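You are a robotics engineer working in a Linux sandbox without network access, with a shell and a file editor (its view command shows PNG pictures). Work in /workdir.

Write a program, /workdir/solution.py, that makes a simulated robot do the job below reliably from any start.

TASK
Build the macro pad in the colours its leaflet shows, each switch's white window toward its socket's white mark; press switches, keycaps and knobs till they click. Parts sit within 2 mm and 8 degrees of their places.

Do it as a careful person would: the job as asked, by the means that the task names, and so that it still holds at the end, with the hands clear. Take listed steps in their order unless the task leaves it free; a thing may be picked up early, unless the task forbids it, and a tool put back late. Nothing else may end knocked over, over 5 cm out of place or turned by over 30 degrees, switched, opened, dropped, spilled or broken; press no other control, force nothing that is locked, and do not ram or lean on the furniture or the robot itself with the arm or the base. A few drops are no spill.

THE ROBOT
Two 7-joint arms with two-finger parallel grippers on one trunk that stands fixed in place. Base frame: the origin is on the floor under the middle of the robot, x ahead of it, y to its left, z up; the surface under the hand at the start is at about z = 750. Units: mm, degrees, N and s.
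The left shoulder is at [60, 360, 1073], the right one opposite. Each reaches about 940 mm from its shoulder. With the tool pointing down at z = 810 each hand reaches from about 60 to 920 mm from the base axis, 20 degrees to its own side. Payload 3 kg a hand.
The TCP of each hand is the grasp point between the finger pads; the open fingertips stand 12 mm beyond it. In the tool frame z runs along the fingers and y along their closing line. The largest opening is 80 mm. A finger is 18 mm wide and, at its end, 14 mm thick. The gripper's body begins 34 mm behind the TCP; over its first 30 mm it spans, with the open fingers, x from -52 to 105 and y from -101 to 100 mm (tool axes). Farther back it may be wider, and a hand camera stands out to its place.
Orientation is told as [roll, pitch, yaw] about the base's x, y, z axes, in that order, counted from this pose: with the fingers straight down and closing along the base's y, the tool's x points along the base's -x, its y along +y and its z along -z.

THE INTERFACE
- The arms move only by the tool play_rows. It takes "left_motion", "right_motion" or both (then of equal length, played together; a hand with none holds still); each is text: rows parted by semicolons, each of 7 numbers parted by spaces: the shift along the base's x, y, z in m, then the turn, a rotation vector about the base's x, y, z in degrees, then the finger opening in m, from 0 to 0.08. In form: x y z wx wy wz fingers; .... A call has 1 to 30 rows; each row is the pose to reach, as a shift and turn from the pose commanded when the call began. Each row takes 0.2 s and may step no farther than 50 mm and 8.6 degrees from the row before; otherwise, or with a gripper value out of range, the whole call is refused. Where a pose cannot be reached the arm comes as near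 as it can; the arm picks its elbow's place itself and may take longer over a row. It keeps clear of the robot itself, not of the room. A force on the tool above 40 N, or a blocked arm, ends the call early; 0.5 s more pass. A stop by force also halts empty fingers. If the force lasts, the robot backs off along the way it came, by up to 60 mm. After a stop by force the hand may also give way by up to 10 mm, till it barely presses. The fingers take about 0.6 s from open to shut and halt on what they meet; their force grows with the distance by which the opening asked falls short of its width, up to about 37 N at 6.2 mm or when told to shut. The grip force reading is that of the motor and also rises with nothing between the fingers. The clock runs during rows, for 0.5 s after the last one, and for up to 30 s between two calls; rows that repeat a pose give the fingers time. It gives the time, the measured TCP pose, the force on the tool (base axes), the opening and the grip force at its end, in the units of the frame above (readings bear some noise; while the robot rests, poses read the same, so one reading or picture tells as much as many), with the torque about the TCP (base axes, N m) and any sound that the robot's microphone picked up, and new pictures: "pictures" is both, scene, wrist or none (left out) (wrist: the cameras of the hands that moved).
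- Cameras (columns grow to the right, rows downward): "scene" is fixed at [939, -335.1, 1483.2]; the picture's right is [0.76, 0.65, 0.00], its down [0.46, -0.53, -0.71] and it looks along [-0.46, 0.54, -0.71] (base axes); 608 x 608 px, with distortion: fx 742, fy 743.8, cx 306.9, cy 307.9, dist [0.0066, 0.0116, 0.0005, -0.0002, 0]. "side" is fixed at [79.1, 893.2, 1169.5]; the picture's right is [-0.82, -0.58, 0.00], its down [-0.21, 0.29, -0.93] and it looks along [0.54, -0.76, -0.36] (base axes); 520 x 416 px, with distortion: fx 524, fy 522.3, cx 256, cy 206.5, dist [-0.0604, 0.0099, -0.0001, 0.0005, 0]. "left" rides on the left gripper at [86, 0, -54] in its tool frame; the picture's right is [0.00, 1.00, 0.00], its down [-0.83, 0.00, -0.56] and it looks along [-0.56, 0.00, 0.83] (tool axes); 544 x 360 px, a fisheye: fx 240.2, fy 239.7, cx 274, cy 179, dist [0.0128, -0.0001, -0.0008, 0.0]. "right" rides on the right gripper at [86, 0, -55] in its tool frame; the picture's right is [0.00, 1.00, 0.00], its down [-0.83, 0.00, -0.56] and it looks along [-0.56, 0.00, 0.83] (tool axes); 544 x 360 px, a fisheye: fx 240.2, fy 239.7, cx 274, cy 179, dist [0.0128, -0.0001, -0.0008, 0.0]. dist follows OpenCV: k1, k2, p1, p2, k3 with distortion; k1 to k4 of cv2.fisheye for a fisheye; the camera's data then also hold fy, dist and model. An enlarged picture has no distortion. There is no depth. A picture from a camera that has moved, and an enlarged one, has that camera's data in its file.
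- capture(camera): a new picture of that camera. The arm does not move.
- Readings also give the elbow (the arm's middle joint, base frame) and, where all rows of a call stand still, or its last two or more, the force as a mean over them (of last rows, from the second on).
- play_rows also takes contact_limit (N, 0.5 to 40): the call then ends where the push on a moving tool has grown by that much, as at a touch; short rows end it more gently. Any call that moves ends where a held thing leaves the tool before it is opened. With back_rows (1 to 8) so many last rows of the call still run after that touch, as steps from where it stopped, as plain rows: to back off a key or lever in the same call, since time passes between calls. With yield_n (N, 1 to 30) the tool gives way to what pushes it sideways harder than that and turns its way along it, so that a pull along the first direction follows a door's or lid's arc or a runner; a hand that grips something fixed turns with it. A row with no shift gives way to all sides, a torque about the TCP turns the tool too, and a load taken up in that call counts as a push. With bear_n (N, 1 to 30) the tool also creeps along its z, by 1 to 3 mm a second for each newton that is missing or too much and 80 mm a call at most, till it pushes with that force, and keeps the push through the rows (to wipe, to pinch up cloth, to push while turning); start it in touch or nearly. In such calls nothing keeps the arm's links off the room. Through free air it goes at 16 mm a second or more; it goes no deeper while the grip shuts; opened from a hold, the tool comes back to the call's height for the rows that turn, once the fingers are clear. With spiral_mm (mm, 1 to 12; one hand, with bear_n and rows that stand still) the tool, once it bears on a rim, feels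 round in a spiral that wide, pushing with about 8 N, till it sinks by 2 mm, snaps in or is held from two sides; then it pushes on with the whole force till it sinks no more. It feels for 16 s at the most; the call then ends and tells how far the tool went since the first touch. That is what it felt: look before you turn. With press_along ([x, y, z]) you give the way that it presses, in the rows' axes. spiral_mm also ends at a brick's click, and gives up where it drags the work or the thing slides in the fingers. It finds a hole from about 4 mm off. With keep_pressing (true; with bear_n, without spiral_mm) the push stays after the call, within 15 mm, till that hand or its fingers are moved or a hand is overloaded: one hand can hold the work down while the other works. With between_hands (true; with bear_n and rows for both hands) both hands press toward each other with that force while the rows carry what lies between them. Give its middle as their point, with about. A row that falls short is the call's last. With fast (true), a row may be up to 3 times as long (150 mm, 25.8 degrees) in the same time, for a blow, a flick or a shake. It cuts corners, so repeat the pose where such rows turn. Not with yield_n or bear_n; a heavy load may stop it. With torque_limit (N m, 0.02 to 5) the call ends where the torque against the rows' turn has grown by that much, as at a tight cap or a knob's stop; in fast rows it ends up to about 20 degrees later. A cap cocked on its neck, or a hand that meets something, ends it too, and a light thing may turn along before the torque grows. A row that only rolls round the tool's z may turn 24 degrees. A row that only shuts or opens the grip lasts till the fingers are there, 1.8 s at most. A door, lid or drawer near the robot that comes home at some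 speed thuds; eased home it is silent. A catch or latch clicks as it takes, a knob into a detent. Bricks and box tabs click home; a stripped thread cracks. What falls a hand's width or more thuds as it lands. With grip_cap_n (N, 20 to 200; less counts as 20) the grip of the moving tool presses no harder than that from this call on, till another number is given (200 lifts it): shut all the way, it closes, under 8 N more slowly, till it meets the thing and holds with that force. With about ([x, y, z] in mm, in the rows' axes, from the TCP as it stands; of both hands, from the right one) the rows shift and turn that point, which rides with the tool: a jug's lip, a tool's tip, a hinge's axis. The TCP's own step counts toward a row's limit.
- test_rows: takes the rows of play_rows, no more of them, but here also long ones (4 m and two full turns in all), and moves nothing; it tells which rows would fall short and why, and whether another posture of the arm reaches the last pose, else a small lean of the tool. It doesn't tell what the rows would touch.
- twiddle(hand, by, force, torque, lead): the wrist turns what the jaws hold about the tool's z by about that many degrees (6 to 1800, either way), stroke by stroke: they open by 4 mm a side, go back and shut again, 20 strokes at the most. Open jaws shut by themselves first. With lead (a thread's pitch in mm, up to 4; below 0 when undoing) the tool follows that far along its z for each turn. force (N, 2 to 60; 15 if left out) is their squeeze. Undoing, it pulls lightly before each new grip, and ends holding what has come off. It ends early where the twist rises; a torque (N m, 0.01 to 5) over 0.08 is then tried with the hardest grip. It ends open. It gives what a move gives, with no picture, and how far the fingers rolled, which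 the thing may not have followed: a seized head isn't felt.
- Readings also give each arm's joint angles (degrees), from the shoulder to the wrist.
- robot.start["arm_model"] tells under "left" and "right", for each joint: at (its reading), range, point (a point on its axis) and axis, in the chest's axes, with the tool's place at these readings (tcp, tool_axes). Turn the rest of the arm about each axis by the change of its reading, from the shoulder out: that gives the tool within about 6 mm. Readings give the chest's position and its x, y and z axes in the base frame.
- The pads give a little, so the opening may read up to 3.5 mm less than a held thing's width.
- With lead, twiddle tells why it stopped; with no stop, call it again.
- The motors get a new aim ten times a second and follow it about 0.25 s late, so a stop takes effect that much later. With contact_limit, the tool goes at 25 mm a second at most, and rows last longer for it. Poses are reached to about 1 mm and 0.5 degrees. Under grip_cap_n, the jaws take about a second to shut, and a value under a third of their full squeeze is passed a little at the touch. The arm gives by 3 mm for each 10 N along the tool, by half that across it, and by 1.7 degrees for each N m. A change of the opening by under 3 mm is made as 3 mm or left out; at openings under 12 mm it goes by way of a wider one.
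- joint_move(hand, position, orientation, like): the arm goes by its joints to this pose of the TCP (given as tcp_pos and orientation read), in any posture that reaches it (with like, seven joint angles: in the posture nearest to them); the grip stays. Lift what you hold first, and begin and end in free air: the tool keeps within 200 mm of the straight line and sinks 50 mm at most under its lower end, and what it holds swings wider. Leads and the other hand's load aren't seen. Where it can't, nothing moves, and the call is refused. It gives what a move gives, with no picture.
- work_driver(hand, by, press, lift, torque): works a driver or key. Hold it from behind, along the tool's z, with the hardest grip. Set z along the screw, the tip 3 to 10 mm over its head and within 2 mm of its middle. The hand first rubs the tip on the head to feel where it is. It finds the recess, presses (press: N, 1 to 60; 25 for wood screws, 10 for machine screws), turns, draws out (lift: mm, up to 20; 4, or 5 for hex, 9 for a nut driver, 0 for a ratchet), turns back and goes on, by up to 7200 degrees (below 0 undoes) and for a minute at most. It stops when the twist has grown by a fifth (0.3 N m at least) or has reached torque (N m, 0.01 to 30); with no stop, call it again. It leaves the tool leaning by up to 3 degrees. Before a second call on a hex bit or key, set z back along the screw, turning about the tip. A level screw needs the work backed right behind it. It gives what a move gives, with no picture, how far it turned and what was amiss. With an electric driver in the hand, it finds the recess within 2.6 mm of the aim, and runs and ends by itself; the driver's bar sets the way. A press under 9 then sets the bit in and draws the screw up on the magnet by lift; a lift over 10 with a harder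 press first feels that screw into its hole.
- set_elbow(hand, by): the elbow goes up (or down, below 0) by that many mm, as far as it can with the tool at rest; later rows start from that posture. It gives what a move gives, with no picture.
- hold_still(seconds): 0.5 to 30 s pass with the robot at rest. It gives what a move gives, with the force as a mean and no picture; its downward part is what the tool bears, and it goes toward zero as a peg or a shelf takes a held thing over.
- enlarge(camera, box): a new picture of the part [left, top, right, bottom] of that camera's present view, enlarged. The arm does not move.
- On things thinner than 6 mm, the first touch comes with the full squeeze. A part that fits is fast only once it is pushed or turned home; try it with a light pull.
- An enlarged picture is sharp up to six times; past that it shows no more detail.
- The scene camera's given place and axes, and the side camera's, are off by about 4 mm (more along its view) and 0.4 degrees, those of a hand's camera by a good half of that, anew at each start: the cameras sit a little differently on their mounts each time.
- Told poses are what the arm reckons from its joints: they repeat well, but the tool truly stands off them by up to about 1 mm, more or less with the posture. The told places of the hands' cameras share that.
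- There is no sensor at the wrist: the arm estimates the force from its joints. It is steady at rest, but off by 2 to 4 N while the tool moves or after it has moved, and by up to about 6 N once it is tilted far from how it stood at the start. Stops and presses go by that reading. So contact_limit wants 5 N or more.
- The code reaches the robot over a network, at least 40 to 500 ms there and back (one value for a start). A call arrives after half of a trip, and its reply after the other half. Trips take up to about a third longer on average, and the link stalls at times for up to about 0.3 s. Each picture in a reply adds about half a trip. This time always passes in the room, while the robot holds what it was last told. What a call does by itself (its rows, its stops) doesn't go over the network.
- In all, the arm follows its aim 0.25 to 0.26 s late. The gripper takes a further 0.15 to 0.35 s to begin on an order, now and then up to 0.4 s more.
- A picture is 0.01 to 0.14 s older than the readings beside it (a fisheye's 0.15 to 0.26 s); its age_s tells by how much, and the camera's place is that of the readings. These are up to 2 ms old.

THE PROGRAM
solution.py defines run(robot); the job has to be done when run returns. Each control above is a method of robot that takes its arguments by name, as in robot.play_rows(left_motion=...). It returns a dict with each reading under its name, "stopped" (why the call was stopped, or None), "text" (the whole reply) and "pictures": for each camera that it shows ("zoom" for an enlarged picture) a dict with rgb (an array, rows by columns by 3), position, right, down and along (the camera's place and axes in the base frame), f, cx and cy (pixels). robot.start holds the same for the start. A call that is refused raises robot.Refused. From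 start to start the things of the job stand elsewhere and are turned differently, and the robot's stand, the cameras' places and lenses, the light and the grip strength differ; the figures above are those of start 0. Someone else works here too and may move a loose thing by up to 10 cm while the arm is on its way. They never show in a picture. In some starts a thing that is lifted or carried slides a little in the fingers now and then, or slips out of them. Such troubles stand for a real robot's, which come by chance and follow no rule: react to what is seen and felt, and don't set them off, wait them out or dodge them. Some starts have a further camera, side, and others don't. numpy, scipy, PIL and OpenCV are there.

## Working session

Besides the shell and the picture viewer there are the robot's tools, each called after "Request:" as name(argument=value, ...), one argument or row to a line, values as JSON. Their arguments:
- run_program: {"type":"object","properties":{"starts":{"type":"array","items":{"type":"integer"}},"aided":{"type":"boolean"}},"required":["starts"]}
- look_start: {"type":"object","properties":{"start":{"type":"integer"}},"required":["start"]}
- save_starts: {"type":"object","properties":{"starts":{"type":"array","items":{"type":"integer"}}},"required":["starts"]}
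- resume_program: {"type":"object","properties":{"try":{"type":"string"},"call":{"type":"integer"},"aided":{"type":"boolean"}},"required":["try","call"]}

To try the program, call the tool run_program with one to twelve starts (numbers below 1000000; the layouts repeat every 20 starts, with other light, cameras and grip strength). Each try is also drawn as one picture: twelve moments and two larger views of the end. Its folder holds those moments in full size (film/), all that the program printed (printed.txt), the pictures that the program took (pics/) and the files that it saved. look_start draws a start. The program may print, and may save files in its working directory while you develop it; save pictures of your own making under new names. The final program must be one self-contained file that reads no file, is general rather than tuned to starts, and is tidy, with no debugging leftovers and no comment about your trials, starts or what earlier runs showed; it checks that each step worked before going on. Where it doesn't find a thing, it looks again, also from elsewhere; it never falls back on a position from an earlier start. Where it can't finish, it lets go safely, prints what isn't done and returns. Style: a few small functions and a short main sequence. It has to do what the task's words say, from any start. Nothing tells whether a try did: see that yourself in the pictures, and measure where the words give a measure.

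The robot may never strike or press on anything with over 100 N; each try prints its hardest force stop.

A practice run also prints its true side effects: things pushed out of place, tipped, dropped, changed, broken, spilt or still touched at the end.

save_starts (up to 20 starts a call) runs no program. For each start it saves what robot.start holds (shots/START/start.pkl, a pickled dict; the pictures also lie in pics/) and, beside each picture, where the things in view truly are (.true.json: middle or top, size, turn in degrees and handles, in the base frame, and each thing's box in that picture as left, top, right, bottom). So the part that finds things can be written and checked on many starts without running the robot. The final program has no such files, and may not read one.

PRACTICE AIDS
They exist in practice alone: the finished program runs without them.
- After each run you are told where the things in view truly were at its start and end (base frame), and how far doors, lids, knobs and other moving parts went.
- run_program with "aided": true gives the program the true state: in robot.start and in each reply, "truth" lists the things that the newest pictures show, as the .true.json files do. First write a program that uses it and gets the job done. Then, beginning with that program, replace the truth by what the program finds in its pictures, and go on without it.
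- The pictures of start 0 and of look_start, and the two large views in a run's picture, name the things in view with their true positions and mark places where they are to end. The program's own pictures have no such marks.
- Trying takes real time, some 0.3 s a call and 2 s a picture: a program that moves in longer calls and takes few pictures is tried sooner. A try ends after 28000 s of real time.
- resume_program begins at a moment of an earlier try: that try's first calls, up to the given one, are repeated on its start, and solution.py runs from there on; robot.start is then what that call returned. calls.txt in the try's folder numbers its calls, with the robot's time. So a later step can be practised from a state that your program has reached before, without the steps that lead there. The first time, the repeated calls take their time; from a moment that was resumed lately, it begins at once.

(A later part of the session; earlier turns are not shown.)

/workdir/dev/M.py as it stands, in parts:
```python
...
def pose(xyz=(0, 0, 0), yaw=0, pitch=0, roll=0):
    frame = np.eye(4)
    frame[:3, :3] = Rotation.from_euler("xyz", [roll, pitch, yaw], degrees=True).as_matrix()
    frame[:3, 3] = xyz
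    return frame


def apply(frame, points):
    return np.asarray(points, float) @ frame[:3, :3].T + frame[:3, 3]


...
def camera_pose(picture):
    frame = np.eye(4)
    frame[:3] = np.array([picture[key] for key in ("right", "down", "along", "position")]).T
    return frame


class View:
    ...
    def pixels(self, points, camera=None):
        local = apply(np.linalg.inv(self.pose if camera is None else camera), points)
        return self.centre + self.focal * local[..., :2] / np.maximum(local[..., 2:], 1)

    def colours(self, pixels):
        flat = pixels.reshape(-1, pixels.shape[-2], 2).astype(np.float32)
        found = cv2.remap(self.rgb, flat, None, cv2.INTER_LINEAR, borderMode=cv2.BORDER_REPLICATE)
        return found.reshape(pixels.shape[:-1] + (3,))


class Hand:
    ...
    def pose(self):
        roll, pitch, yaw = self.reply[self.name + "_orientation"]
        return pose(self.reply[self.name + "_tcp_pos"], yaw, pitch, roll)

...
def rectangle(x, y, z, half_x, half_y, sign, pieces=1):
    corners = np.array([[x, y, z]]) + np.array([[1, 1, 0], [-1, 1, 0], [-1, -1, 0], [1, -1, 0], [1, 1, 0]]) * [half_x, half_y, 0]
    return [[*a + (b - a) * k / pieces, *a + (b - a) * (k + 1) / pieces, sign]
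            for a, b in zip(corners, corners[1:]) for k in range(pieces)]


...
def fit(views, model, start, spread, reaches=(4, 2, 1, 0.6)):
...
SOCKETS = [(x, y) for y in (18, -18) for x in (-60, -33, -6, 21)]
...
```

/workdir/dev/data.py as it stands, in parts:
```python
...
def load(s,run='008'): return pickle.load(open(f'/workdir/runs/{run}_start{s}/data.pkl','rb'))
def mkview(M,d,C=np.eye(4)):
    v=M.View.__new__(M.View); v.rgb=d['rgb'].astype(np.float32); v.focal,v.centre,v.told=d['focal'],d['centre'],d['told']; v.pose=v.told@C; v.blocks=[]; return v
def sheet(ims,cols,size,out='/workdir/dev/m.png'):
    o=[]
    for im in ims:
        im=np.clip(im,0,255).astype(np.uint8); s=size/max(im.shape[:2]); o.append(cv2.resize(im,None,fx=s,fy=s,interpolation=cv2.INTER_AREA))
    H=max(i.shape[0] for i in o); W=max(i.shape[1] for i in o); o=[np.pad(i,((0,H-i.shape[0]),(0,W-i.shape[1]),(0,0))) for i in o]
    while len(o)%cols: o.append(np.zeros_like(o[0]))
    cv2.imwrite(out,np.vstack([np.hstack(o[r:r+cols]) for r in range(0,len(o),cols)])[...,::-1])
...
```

View /workdir/dev/m.png

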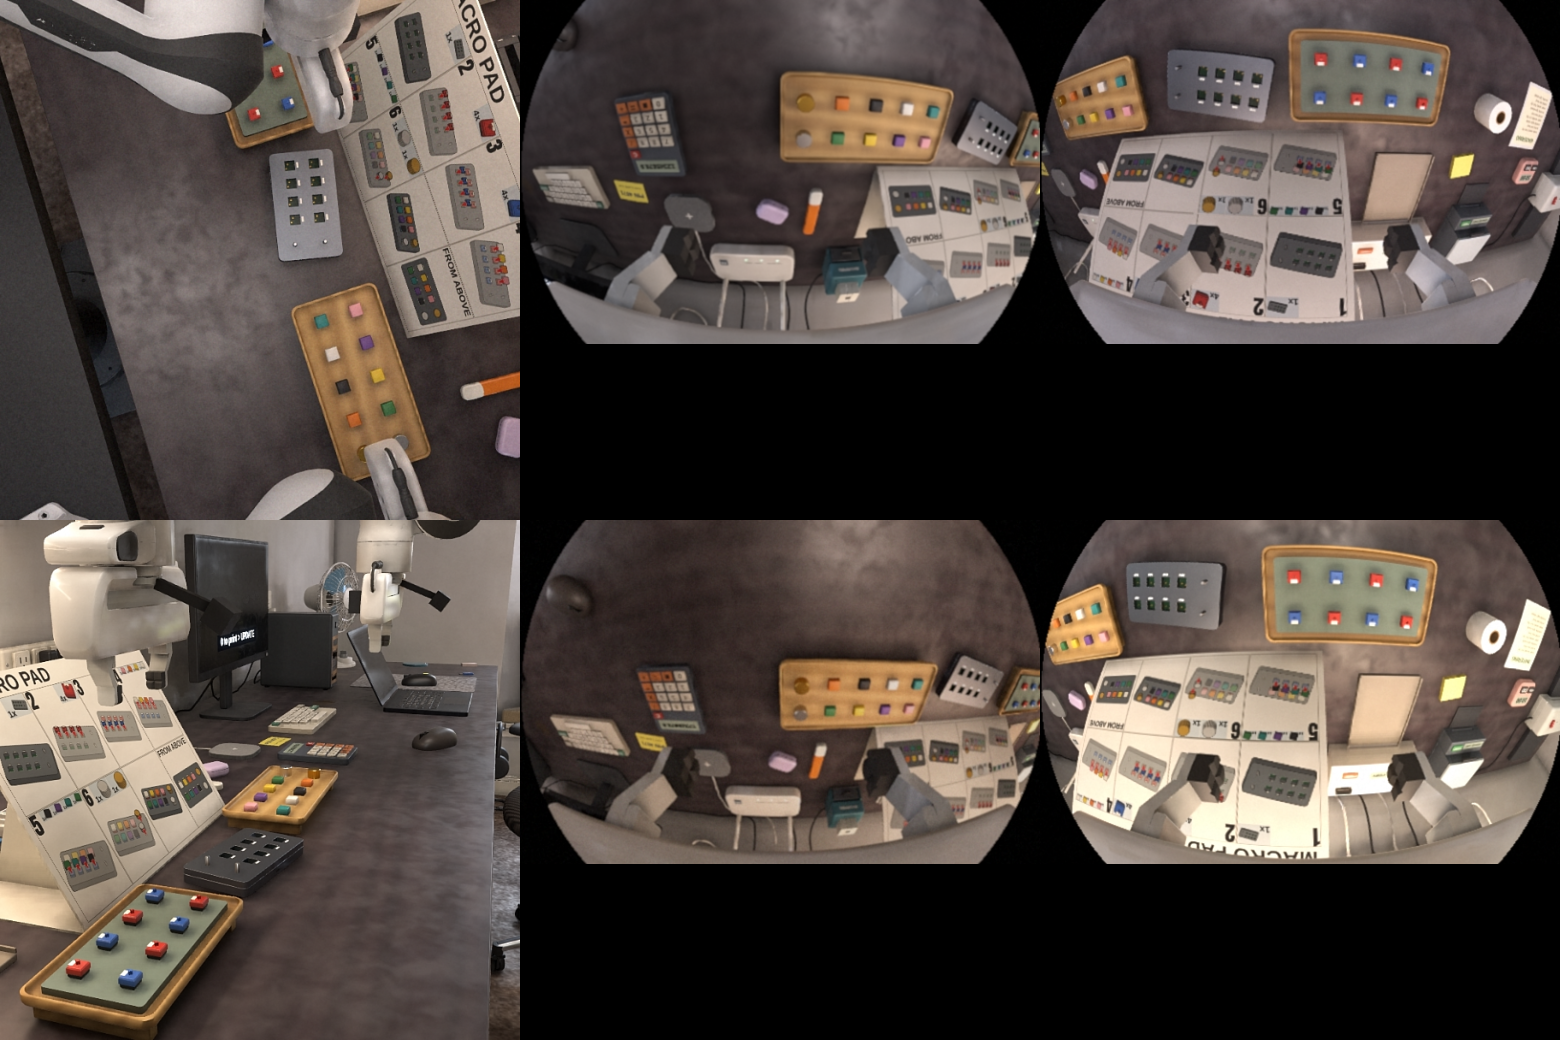

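```bash
cd /workdir/dev; cat > t_out.py <<'E'
import M
from M import *
from data import *
np.set_printoptions(suppress=True,linewidth=200,precision=2)
CAL=pickle.load(open('CAL.pkl','rb'))
E=np.array(sum([rectangle(x,y,0,7.47,7.47,1)+rectangle(x,y+11.28,0,4.05,1.48,-1) for x,y in SOCKETS],[]))
ims=[]
for s,h in ((2,'left'),(27,'right'),(36,'left'),(53,'right')):
    D=load(s); c=[t for t in D['truth'] if 'case' in t['name']][0]; case=pose([*c['centre'][:2],772.7],c['yaw'])
    V=[mkview(M,D['cal_%s%d'%(h,k)],CAL[s,h]) for k in range(7)]
    f,q=fit(V,lambda e:E,case,[5,5,5,0,0,3])
    for v in (V[0],V[1],V[4]):
        X,Y=np.meshgrid(np.arange(-88,88,1/3),np.arange(56,-56,-1/3)); im=np.clip(v.colours(v.pixels(apply(f,np.stack([X,Y,0*X],-1))))*1.3,0,255).astype(np.uint8)
        for x in range(-70,80,20):
            for y in(-47.5,47.5): cv2.circle(im,(int((x+88)*3),int((56-y)*3)),1,(255,0,0),-1)
        for y in range(-40,50,20):
            for x in(-80,80): cv2.circle(im,(int((x+88)*3),int((56-y)*3)),1,(255,0,0),-1)
        ims.append(im)
sheet(ims,3,528)
E
python t_out.py
```

```text
(no output)
```

View /workdir/dev/m.png

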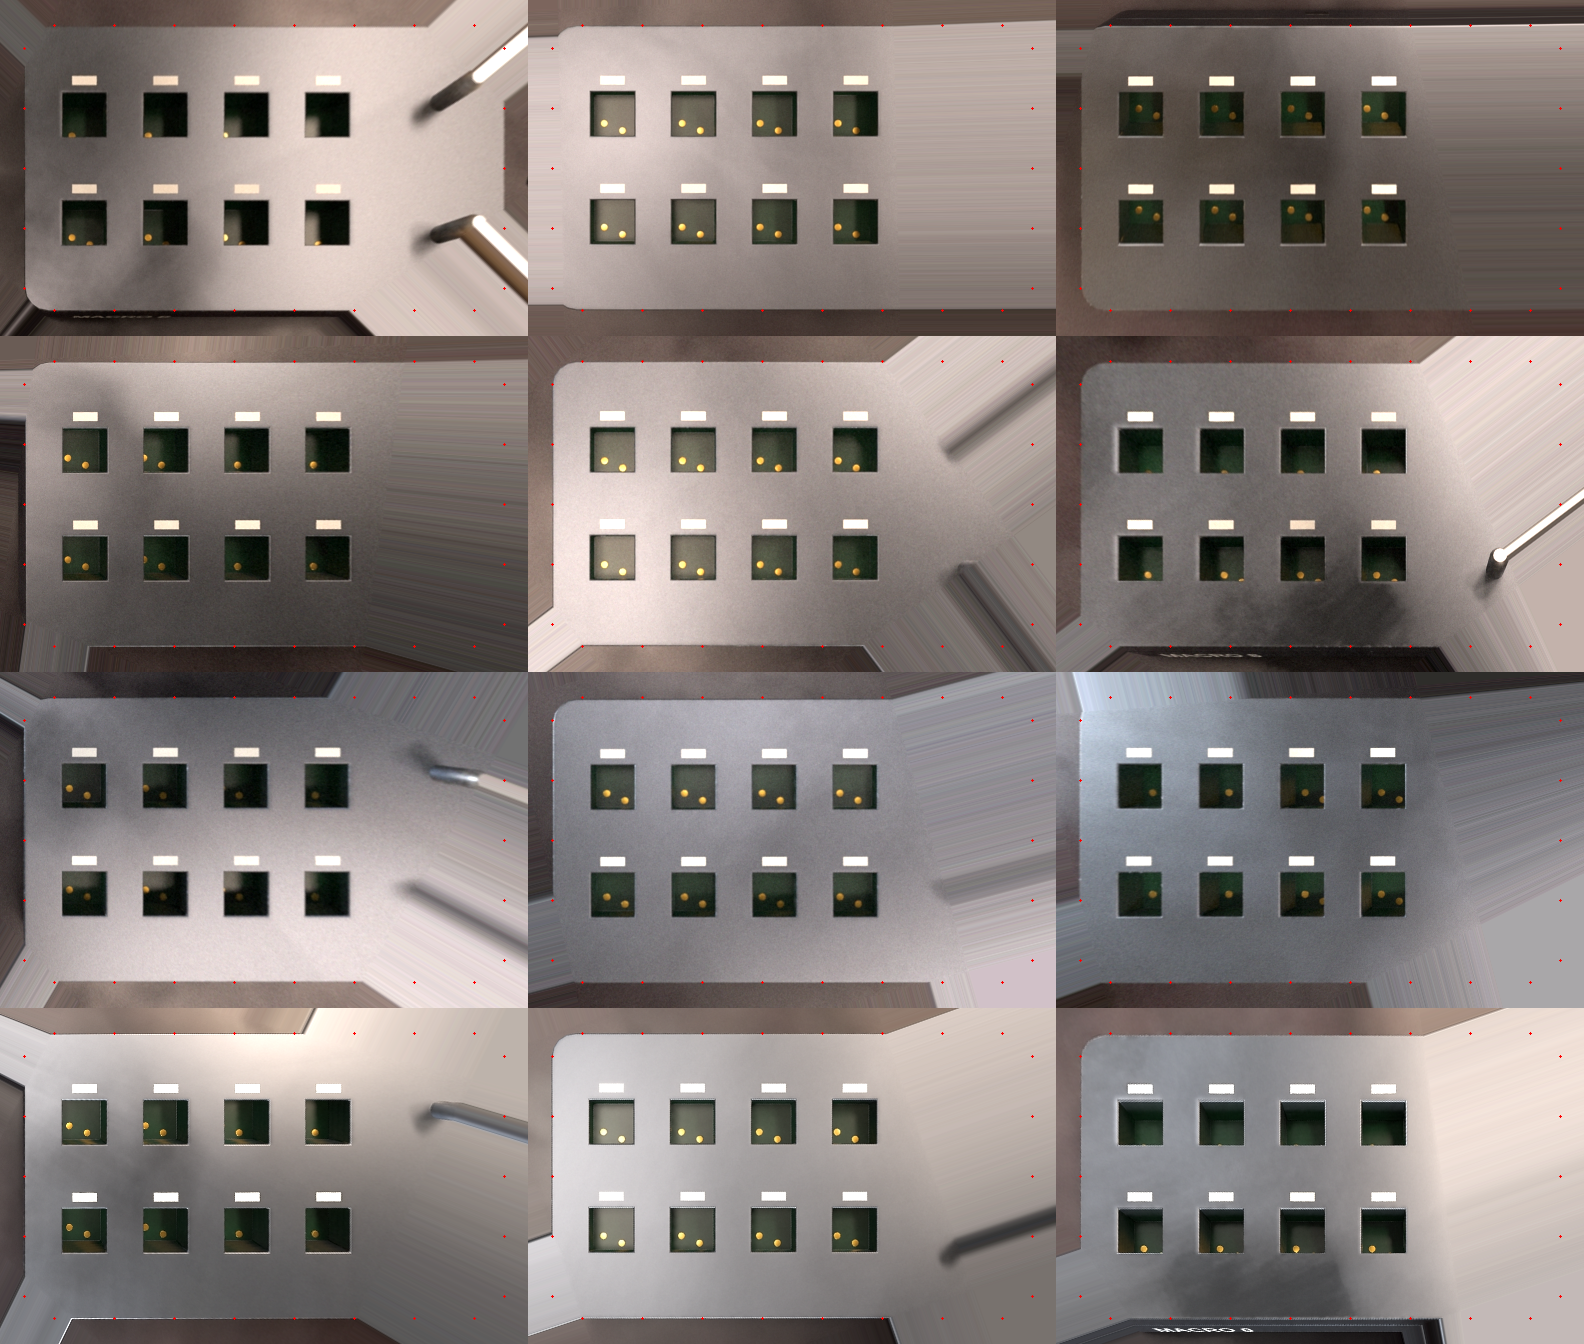

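```bash
mkdir -p /workdir/dev/src; cd /workdir/dev/src; cat > a_head.py <<'E'
"""Builds the macro pad as its leaflet shows. Lengths are in mm, angles in degrees, poses are 4x4 frames."""
from collections import namedtuple

import cv2
import numpy as np
from scipy.ndimage import gaussian_filter1d, maximum_filter
from scipy.optimize import linear_sum_assignment
from scipy.spatial.transform import Rotation

TABLE, PLATE, TRAVEL = 750, 772.7, 838
SOCKETS = [(x, y) for y in (18, -18) for x in (-60, -33, -6, 21)]
SHAFTS = [(58, 22), (58, -22)]
COLOURS = {
    "switch": dict(red=(1.11, 0.48, 0.40), blue=(0.52, 0.65, 0.94)),
    "keycap": dict(white=(1.07, 1.03, 0.98), yellow=(1.01, 0.84, 0.30), orange=(0.95, 0.52, 0.24),
                   pink=(1.08, 0.81, 0.82), green=(0.33, 0.53, 0.33), teal=(0.39, 0.69, 0.67),
                   purple=(0.59, 0.43, 0.68), black=(0.30, 0.28, 0.27)),
    "knob": dict(gold=(0.71, 0.50, 0.17), silver=(0.64, 0.60, 0.56)),
}
WOOD = (0.76, 0.58, 0.37)
SEARCH_SPOTS = [(560, 110), (560, 390), (560, -170)]


class Stuck(Exception):
    """The job cannot go on."""


# Geometry

def pose(xyz=(0, 0, 0), yaw=0, pitch=0, roll=0):
    frame = np.eye(4)
    frame[:3, :3] = Rotation.from_euler("xyz", [roll, pitch, yaw], degrees=True).as_matrix()
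    frame[:3, 3] = xyz
    return frame


def raised(frame, height):
    return pose((0, 0, height)) @ frame


def apply(frame, points):
    return np.asarray(points, float) @ frame[:3, :3].T + frame[:3, 3]


def between(frame, other):
    return np.linalg.inv(frame) @ other


def yaw_of(frame):
    return np.degrees(np.arctan2(frame[1, 0], frame[0, 0]))


def tilt_of(frame):
    return np.degrees(np.arccos(min(frame[2, 2], 1)))


def wrap(angle, middle=0):
    return (angle - middle + 180) % 360 - 180 + middle


def nudged(frame, change):
    step = np.eye(4)
    step[:3, :3] = cv2.Rodrigues(np.radians(change[3:]))[0]
    step[:3, 3] = change[:3]
    return frame @ step


def box_corners(frame, half_x, half_y, low=0, high=0):
    return apply(frame, [[x, y, z] for x in (-half_x, half_x) for y in (-half_y, half_y) for z in (low, high)])


# Shapes. An edge is two points and a sign: 1 if dark inside, -1 if bright inside, 0 for any change of colour.

def ring(half, corner, z, steps=3):
    angles = np.radians([quarter + k * 90 / steps for quarter in (0, 90, 180, 270) for k in range(steps + 1)])
    signs = np.repeat([[1, 1], [-1, 1], [-1, -1], [1, -1]], steps + 1, axis=0)
    return np.c_[signs * (half - corner) + corner * np.c_[np.cos(angles), np.sin(angles)], np.full(len(angles), z)]


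def pieces(a, b, count, sign=0):
    return [[*a + (b - a) * k / count, *a + (b - a) * (k + 1) / count, sign] for k in range(count)]


def rectangle(x, y, z, half_x, half_y, sign, count=1):
    corners = np.array([[1, 1, 0], [-1, 1, 0], [-1, -1, 0], [1, -1, 0], [1, 1, 0]]) * [half_x, half_y, 0] + [x, y, z]
    return [edge for a, b in zip(corners, corners[1:]) for edge in pieces(a, b, count, sign)]


def outline(vertices, eye):
    """The edges of a convex body's silhouette as seen from eye."""
    rays = vertices - eye
    ahead = rays.mean(0) / np.linalg.norm(rays.mean(0))
    flat = rays @ np.linalg.svd(ahead[None])[2][1:].T / (rays @ ahead)[:, None]
    hull = vertices[cv2.convexHull(np.float32(flat * 1000), returnPoints=False).ravel()]
    return [edge for a, b in zip(hull, np.roll(hull, 1, axis=0))
            for edge in pieces(a, b, int(np.linalg.norm(np.cross(b - a, ahead)) / 3 + 0.6))]


class Kind(namedtuple("Kind", "name body face period foot grip seat entry")):
    """A kind of part: its shape, the turn after which it looks alike, and heights counted from its origin."""

    @property
    def half(self):
        return self.body[:, 0].max()

    @property
    def top(self):
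        return self.body[:, 2].max()

    def edges(self, eye):
        return np.array(outline(self.body, eye) + self.face)

    def block(self, frame):
        return frame, np.array([1 - self.half, 1 - self.half, 1]), np.array([self.half - 1, self.half - 1, self.top - 1])


KNOB_RIM = ring(10, 10, 16.2, 6)
SWITCH = Kind("switch", np.vstack([ring(7.8, 0.5, 0, 1), ring(7.8, 0.5, 5.2, 1), ring(6.4, 0.5, 6.6, 1)]),
              rectangle(0, 5.75, 6.6, 4, 2.3, -1, 2), period=360, foot=5, grip=13.2, seat=0, entry=8.5)
KEYCAP = Kind("keycap", np.vstack([ring(8.8, 0.4, 0.3), ring(8.7, 0.4, 8.4), ring(8.25, 0.4, 9.45), ring(7.2, 0.4, 9.9)]),
              [], period=90, foot=0, grip=14, seat=6.8, entry=4)
KNOB = Kind("knob", np.vstack([ring(10.5, 10.5, 0, 6), ring(11, 11, 0.5, 6), ring(11, 11, 15.2, 6), KNOB_RIM]),
            [[*a, *b, 0] for a, b in zip(KNOB_RIM, KNOB_RIM[1:]) if np.linalg.norm(a - b) > 1],
            period=0, foot=0, grip=16, seat=1.5, entry=10.5)
Part = namedtuple("Part", "kind colour spot")
E
cat > b_see.py <<'E'


# Seeing

def camera_pose(picture):
    frame = np.eye(4)
    frame[:3] = np.array([picture[key] for key in ("right", "down", "along", "position")]).T
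    return frame


class View:
    """An enlarged picture with its camera's pose and the boxes that block its sight."""

    def __init__(self, picture, correction, blocks):
        self.rgb = picture["rgb"].astype(np.float32)
        self.focal, self.centre = picture["f"], np.array([picture["cx"], picture["cy"]])
        self.told = camera_pose(picture)
        self.pose, self.blocks = self.told @ correction, blocks

    def pixels(self, points, camera=None):
        local = apply(np.linalg.inv(self.pose if camera is None else camera), points)
        return self.centre + self.focal * local[..., :2] / np.maximum(local[..., 2:], 1)

    def colours(self, pixels):
        return cv2.remap(self.rgb, pixels.astype(np.float32), None, cv2.INTER_LINEAR, borderMode=cv2.BORDER_REPLICATE)

    def shows(self, points):
        pixels = self.pixels(points)
        seen = ((pixels > 2) & (pixels < np.array(self.rgb.shape[1::-1]) - 3)).all(-1)
        for frame, low, high in self.blocks:
            inverse = np.linalg.inv(frame)
            eye = apply(inverse, self.pose[:3, 3])
            rays = apply(inverse, points) - eye + 1e-9
            near, far = np.sort([(low - eye) / rays, (high - eye) / rays], axis=0)
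            seen &= near.max(-1) >= np.minimum(far.min(-1), 1)
        return seen

    def flat(self, frame, half):
        """The picture laid onto the frame's xy plane at 1 mm a pixel, each pixel's point, and whether it is in sight."""
        across = np.arange(-half, half + 1.0)
        points = apply(frame, np.stack(np.meshgrid(across, across, [0.0], indexing="ij"), -1)[:, :, 0])
        return self.colours(self.pixels(points)), points, self.shows(points)

    def at_height(self, point, height):
        eye = self.pose[:3, 3]
        return eye + (point - eye) * (height - eye[2]) / (point[2] - eye[2])


def find_edges(view, frame, edges, reach):
    """For each model edge in sight: its middle, the pixel where the picture has it, its normal, and if it was found."""
    edges = edges[view.shows(apply(frame, edges[:, :6].reshape(-1, 2, 3))).all(1)]
    if not len(edges):
        return np.zeros((0, 3)), np.zeros((0, 2)), np.zeros((0, 2)), np.zeros(0)
    ends = apply(frame, edges[:, :6].reshape(-1, 2, 3))
    pixels = view.pixels(ends)
    along = pixels[:, 1] - pixels[:, 0]
    normal = along[:, ::-1] * [-1, 1] / np.linalg.norm(along, axis=1, keepdims=True)
    per_mm = view.focal / ((ends.mean(1) - view.pose[:3, 3]) @ view.pose[:3, 2])[:, None]
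    offsets = np.linspace(-reach, reach, 41)
    line = pixels[:, :1] + np.linspace(0.15, 0.85, 12)[:, None] * along[:, None]
    grid = line[:, :, None] + offsets[:, None] * (normal * per_mm)[:, None, None]
    profiles = view.colours(grid.reshape(-1, 41, 2)).reshape(-1, 12, 41, 3).mean(1)
    blur = max(1.3, 2.4 / reach)
    slope = gaussian_filter1d(profiles, blur, axis=1, order=1, mode="nearest") * blur * 2.5
    strength = np.where(edges[:, 6:] == 0, np.linalg.norm(slope, axis=2), edges[:, 6:] * slope.mean(2))
    peaks = (strength[:, 1:-1] > strength[:, :-2]) & (strength[:, 1:-1] >= strength[:, 2:])
    best = (strength[:, 1:-1] * peaks * (1 - 0.6 * (offsets[1:-1] / reach) ** 2)).argmax(1) + 1
    before, top, after = (strength[np.arange(len(best)), best + k] for k in (-1, 0, 1))
    offset = offsets[best] + reach / 40 * (after - before) / np.maximum(2 * top - before - after, 1e-6)
    found = view.pixels(ends.mean(1)) + np.clip(offset, -reach, reach)[:, None] * normal * per_mm
    return (edges[:, :3] + edges[:, 3:6]) / 2, found, normal / per_mm, (top > 3) & (top >= before) & (top >= after)


def fit(views, model, start, spread, reaches=(4, 2, 1, 0.6)):
    """Fits a model's edges to the views and returns its pose and the share of edges that agree.

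    spread tells how far its shift and turn, and then those of the camera on its mount, may be off; 0 locks one.
    """
    spread = np.r_[spread, np.zeros(12 - len(spread))]
    free, change = spread > 0, np.zeros(12)
    cameras = [view.pose for view in views]

    def misfit(change):
        frame = nudged(start, change[:6])
        return np.concatenate([((view.pixels(apply(frame, points), nudged(camera, change[6:])) - found) * normal).sum(1)
                               for view, camera, (points, found, normal, _) in zip(views, cameras, hits)])

    for reach in reaches:
        frame = nudged(start, change[:6])
        hits = [find_edges(view, frame, model.edges(between(frame, view.pose)[:3, 3]), reach) for view in views]
        valid = np.concatenate([hit[3] for hit in hits])
        errors = misfit(change)
        slopes = np.array([misfit(change + 1e-3 * unit) - errors for unit in np.eye(12)[free]]).T / 1e-3
        step = np.zeros(free.sum())
        for width in reach * np.array([0.6, 0.4, 0.3, 0.2, 0.2, 0.2]):
            weighted = slopes.T * valid / (1 + ((errors + slopes @ step) / width) ** 2) / 0.2 ** 2
            step = -np.linalg.solve(weighted @ slopes + np.diag(spread[free] ** -2.0),
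                                    weighted @ errors + change[free] / spread[free] ** 2)
        change[free] += step
        for view, camera in zip(views, cameras):
            view.pose = nudged(camera, change[6:])
    agreeing = valid * np.exp(-0.5 * (misfit(change) / (0.4 * reaches[-1])) ** 2)
    return nudged(start, change[:6]), agreeing.sum() / (len(agreeing) + 1)


def best_of(fits):
    return max(fits, key=lambda result: result[1])


def closedness(picture, seen):
    """How clearly each pixel is ringed by an outline of a part's size."""
    down, right = np.gradient(cv2.GaussianBlur(np.log(picture + 15), None, 0.8), axis=(0, 1))
    sides = []
    for angle in np.arange(16) * np.pi / 8:
        spoke = np.zeros((29, 29), np.uint8)
        for radius in range(7, 14):
            spoke[14 + round(radius * np.cos(angle)), 14 + round(radius * np.sin(angle))] = 1
        slope = np.linalg.norm(down * np.cos(angle) + right * np.sin(angle), axis=2) * seen
        sides.append(cv2.dilate(slope, spoke, borderValue=0))
    return cv2.GaussianBlur(np.sort(sides, axis=0)[1:6].mean(0).astype(np.float32), None, 2)


def peaks_of(score, least):
    return np.argwhere((score == maximum_filter(score, 15)) & (score > least))


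def patch_colour(picture, row, column, half=4):
    return np.median(picture[max(row - half, 0):row + half + 1, max(column - half, 0):column + half + 1], axis=(0, 1))


def colour_cost(colour, kind, name):
    ratio = np.log((colour + 0.05) / (np.array(COLOURS[kind.name][name]) + 0.05))
    return np.linalg.norm(ratio - ratio.mean()) + abs(ratio.mean()) * (0.1 if kind is KNOB else 0.4)


class Pad:
    """The case with the parts that are in it so far."""

    def __init__(self):
        self.frame, self.parts = None, []

    def place(self, part):
        return self.frame @ pose((*part.spot, part.kind.seat))

    def blocks(self):
        return [part.kind.block(self.place(part)) for part in self.parts]

    def covers(self, point):
        return (np.abs(apply(np.linalg.inv(self.frame), point)[:2]) < (80, 48)).all()

    def edges(self, eye):
        edges = rectangle(0, 0, 0, 79.7, 47.2, 0, 8)
        edges = [edge for index, edge in enumerate(edges) if 0 < index % 8 < 7]
        for x, y in SOCKETS:
            edges += rectangle(x, y + 11.28, 0, 4.05, 1.48, -1)
            if not any(part.spot == (x, y) for part in self.parts):
                edges += rectangle(x, y, 0, 7.47, 7.47, 1)
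        for part in {part.spot: part for part in self.parts}.values():
            origin = np.array([*part.spot, part.kind.seat])
            edges += list(part.kind.edges(eye - origin)[::3] + [*origin, *origin, 0])
        return np.array(edges)

    def guesses(self, view, middle):
        """The frames at which the grid of sockets best matches the picture."""
        picture, points, seen = view.flat(pose((*middle, PLATE + 5)), 200)
        ringed, guesses = np.minimum(closedness(picture, seen), 0.12), []
        for yaw in range(0, 360, 3):
            shifts = np.round(apply(pose(yaw=yaw), np.c_[SOCKETS, np.zeros(8)])[:, :2]).astype(int)
            score = sum(np.roll(ringed, -shift, axis=(0, 1)) for shift in shifts)
            guesses.append((pose((*points.reshape(-1, 3)[score.argmax(), :2], PLATE), yaw), score.max()))
        return [frame for frame, _ in sorted(guesses, key=lambda guess: -guess[1])[:16]]


def read_sheet(view, near):
    """Finds the leaflet's FROM ABOVE panel; returns the sheet's frame at its middle, or None."""
    facing = pose(near, -90) @ pose(roll=60)
    picture, points, seen = view.flat(facing, 300)
    value = picture.max(2)
    paper = cv2.morphologyEx(cv2.GaussianBlur(value, None, 1), cv2.MORPH_CLOSE, np.ones((81, 81), np.uint8))
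    dark = np.uint8((value < 0.62 * paper) & seen)
    for contour, links in zip(*(lambda found: (found[0], found[1][0]))(cv2.findContours(dark, cv2.RETR_CCOMP, cv2.CHAIN_APPROX_NONE))):
        top, left, height, width = cv2.boundingRect(contour)
        if 55 < width < 140 and abs(width / height - 1.69) < 0.12 and links[2] >= 0 and cv2.contourArea(contour) > 0.88 * width * height:
            eye, middle = view.pose[:3, 3], points[left:left + width, top:top + height].mean((0, 1))
            facing[:3, 3] = eye + (middle - eye) * 91 / width
            return facing
    return None


def printed_names(view, sheet, kind, spots):
    """The names of the colours that are printed at these spots of the sheet."""
    picture = view.flat(sheet, 220)[0]
    paper = patch_colour(picture, 220, 220 + 36)
    colours = [patch_colour(picture, 220 + round(u), 220 + round(v), 2) / paper for u, v in spots]
    names = list(COLOURS[kind.name])
    costs = np.array([[colour_cost(colour, kind, name) for name in names] for colour in colours])
    note("printed", kind.name, np.round(colours, 2).tolist())  #D
    return [names[index] for index in linear_sum_assignment(costs)[1]]


def sheet_parts(view, sheet):
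    """All parts in the order of the leaflet's steps."""
    rows = printed_names(view, sheet, SWITCH, [(-166, 190), (-66, 190)])
    parts = [Part(SWITCH, rows[index // 4], spot) for index, spot in enumerate(SOCKETS)]
    for kind, spots in ((KEYCAP, SOCKETS), (KNOB, SHAFTS)):
        names = printed_names(view, sheet, kind, np.array(spots) * 0.567)
        parts += [Part(kind, name, spot) for name, spot in zip(names, spots)]
    return parts
E
cd ..; cat > t_find.py <<'E'
import pickle,time
src=open('src/a_head.py').read()+open('src/b_see.py').read()
note=print
exec(src)
import sys; M=sys.modules[__name__]
from data import *
np.set_printoptions(suppress=True,linewidth=200,precision=2)
for s in (1,2,27,36,45,53):
    D=load(s); c=[t for t in D['truth'] if 'case' in t['name']][0]; v=mkview(M,D['survey1']); p=Pad(); t=time.time()
    F=[fit([v],p,g,[5,5,3,0,0,4],(6,4,2,1.2)) for g in p.guesses(v,(560,110))]; f,q=best_of(F)
    print(s,c['centre'],c['yaw'],f[:3,3],round(yaw_of(f),1),np.array([x[1] for x in F]),'%.1fs'%(time.time()-t))
    v=mkview(M,D['leaflet']); sh=read_sheet(v,(720,c['centre'][1],860)); print(sh[:3,3] if sh is not None else None)
    if sh is not None: print([x.colour for x in sheet_parts(v,sh)], 'foot',sh[0,3]-(sh[2,3]-750)/np.tan(np.radians(60)))
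E
python t_find.py
```

```text
1 [513.0, 109.0, 767.0] 112.0 [511.74 111.44 778.7 ] 111.4 [0.97 0.97 0.97 0.97 0.47 0.47 0.47 0.47 0.47 0.97 0.47 0.97 0.47 0.97 0.07 0.1 ] 0.3s
[659.57 -39.69 813.17]
printed switch [[0.7699999809265137, 0.2800000011920929, 0.27000001072883606], [0.25999999046325684, 0.3799999952316284, 0.6800000071525574]]
printed keycap [[0.8799999952316284, 0.8799999952316284, 0.8500000238418579], [0.8500000238418579, 0.7300000190734863, 0.2199999988079071], [0.8399999737739563, 0.4399999976158142, 0.1899999976158142], [0.8500000238418579, 0.5699999928474426, 0.6000000238418579], [0.25, 0.4399999976158142, 0.2800000011920929], [0.20999999344348907, 0.4699999988079071, 0.4699999988079071], [0.38999998569488525, 0.28999999165534973, 0.5199999809265137], [0.18000000715255737, 0.18000000715255737, 0.1899999976158142]]
printed knob [[0.7599999904632568, 0.5899999737739563, 0.25999999046325684], [0.7699999809265137, 0.7699999809265137, 0.75]]
['red', 'red', 'red', 'red', 'blue', 'blue', 'blue', 'blue', 'white', 'yellow', 'orange', 'pink', 'green', 'teal', 'purple', 'black', 'gold', 'silver'] foot 623.0961599196894
2 [612.0, 36.0, 767.0] -1.0 [612.67  39.44 772.22] -0.8 [0.9  0.89 0.45 0.45 0.45 0.45 0.89 0.89 0.89 0.45 0.89 0.45 0.38 0.64 0.12 0.13] 0.3s
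[767.73 -88.55 810.32]
printed switch [[0.7400000095367432, 0.27000001072883606, 0.25999999046325684], [0.27000001072883606, 0.38999998569488525, 0.6899999976158142]]
printed keycap [[0.8899999856948853, 0.8899999856948853, 0.8700000047683716], [0.8500000238418579, 0.7300000190734863, 0.23000000417232513], [0.8299999833106995, 0.4399999976158142, 0.1899999976158142], [0.8500000238418579, 0.5899999737739563, 0.6200000047683716], [0.25999999046325684, 0.44999998807907104, 0.28999999165534973], [0.2199999988079071, 0.47999998927116394, 0.4699999988079071], [0.4000000059604645, 0.30000001192092896, 0.5299999713897705], [0.20000000298023224, 0.20000000298023224, 0.20000000298023224]]
printed knob [[0.7799999713897705, 0.6100000143051147, 0.27000001072883606], [0.7799999713897705, 0.7900000214576721, 0.7799999713897705]]
['red', 'red', 'red', 'red', 'blue', 'blue', 'blue', 'blue', 'white', 'yellow', 'orange', 'pink', 'green', 'teal', 'purple', 'black', 'gold', 'silver'] foot 732.9044802181882
27 [507.0, 134.0, 767.0] -37.0 [506.32 138.87 768.74] -36.8 [0.46 0.46 0.46 0.97 0.97 0.97 0.46 0.97 0.97 0.46 0.46 0.97 0.13 0.14 0.13 0.1 ] 0.3s
[668.99 -38.01 805.63]
printed switch [[0.7400000095367432, 0.27000001072883606, 0.25], [0.25999999046325684, 0.3799999952316284, 0.6700000166893005]]
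printed keycap [[0.8899999856948853, 0.8799999952316284, 0.8399999737739563], [0.8600000143051147, 0.7300000190734863, 0.2199999988079071], [0.8299999833106995, 0.4399999976158142, 0.18000000715255737], [0.8399999737739563, 0.5600000023841858, 0.5899999737739563], [0.25, 0.4399999976158142, 0.27000001072883606], [0.20999999344348907, 0.46000000834465027, 0.46000000834465027], [0.3700000047683716, 0.27000001072883606, 0.49000000953674316], [0.18000000715255737, 0.18000000715255737, 0.18000000715255737]]
printed knob [[0.7599999904632568, 0.5799999833106995, 0.25], [0.7699999809265137, 0.7799999713897705, 0.7599999904632568]]
['red', 'red', 'red', 'red', 'blue', 'blue', 'blue', 'blue', 'white', 'yellow', 'orange', 'pink', 'green', 'teal', 'purple', 'black', 'gold', 'silver'] foot 636.8738138674676
36 [466.0, 1.0, 767.0] 75.0 [466.26  -0.35 775.27] 75.5 [0.89 0.89 0.89 0.89 0.44 0.44 0.44 0.44 0.89 0.44 0.34 0.89 0.9  0.44 0.09 0.12] 0.3s
[ 662.33 -141.51  811.84]
printed switch [[0.7699999809265137, 0.27000001072883606, 0.25], [0.27000001072883606, 0.38999998569488525, 0.6899999976158142]]
printed keycap [[0.8700000047683716, 0.8600000143051147, 0.8399999737739563], [0.8399999737739563, 0.7300000190734863, 0.25], [0.8399999737739563, 0.44999998807907104, 0.2199999988079071], [0.8500000238418579, 0.5899999737739563, 0.6299999952316284], [0.25999999046325684, 0.44999998807907104, 0.30000001192092896], [0.23000000417232513, 0.47999998927116394, 0.47999998927116394], [0.38999998569488525, 0.28999999165534973, 0.5199999809265137], [0.1899999976158142, 0.18000000715255737, 0.1899999976158142]]
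printed knob [[0.800000011920929, 0.6299999952316284, 0.30000001192092896], [0.8100000023841858, 0.8199999928474426, 0.8199999928474426]]
['red', 'red', 'red', 'red', 'blue', 'blue', 'blue', 'blue', 'white', 'yellow', 'orange', 'pink', 'green', 'teal', 'purple', 'black', 'gold', 'silver'] foot 626.626285028097
45 [613.0, 219.0, 767.0] -104.0 [611.83 218.88 771.69] -103.6 [0.49 0.5  0.5  0.49 0.96 0.96 0.96 0.96 0.96 0.5  0.5  0.96 0.12 0.11 0.11 0.1 ] 0.3s
[763.74  59.99 811.83]
printed switch [[0.8199999928474426, 0.30000001192092896, 0.2800000011920929], [0.2800000011920929, 0.41999998688697815, 0.7400000095367432]]
printed keycap [[0.8799999952316284, 0.8799999952316284, 0.8500000238418579], [0.8500000238418579, 0.7300000190734863, 0.23000000417232513], [0.8199999928474426, 0.4399999976158142, 0.20000000298023224], [0.8399999737739563, 0.5799999833106995, 0.6000000238418579], [0.25999999046325684, 0.44999998807907104, 0.28999999165534973], [0.2199999988079071, 0.47999998927116394, 0.4699999988079071], [0.38999998569488525, 0.28999999165534973, 0.5199999809265137], [0.20000000298023224, 0.20000000298023224, 0.20000000298023224]]
printed knob [[0.7699999809265137, 0.6000000238418579, 0.27000001072883606], [0.7799999713897705, 0.7900000214576721, 0.800000011920929]]
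['red', 'red', 'red', 'red', 'blue', 'blue', 'blue', 'blue', 'white', 'yellow', 'orange', 'pink', 'green', 'teal', 'purple', 'black', 'gold', 'silver'] foot 728.0391542372091
53 [586.0, 37.0, 767.0] -19.0 [587.06  34.75 770.06] -18.8 [0.43 0.43 0.43 0.43 0.92 0.92 0.92 0.92 0.43 0.92 0.92 0.43 0.37 0.92 0.12 0.14] 0.3s
[769.49 -91.55 809.72]
printed switch [[0.8199999928474426, 0.30000001192092896, 0.2800000011920929], [0.30000001192092896, 0.4099999964237213, 0.7300000190734863]]
printed keycap [[0.9200000166893005, 0.9100000262260437, 0.8799999952316284], [0.8899999856948853, 0.7599999904632568, 0.27000001072883606], [0.8700000047683716, 0.47999998927116394, 0.23000000417232513], [0.8799999952316284, 0.6299999952316284, 0.6600000262260437], [0.28999999165534973, 0.49000000953674316, 0.3199999928474426], [0.25, 0.5199999809265137, 0.5199999809265137], [0.4300000071525574, 0.3199999928474426, 0.5699999928474426], [0.2199999988079071, 0.2199999988079071, 0.23000000417232513]]
printed knob [[0.8100000023841858, 0.6399999856948853, 0.30000001192092896], [0.8299999833106995, 0.8399999737739563, 0.8399999737739563]]
['red', 'red', 'red', 'red', 'blue', 'blue', 'blue', 'blue', 'white', 'yellow', 'orange', 'pink', 'green', 'teal', 'purple', 'black', 'gold', 'silver'] foot 735.0128917853409
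```

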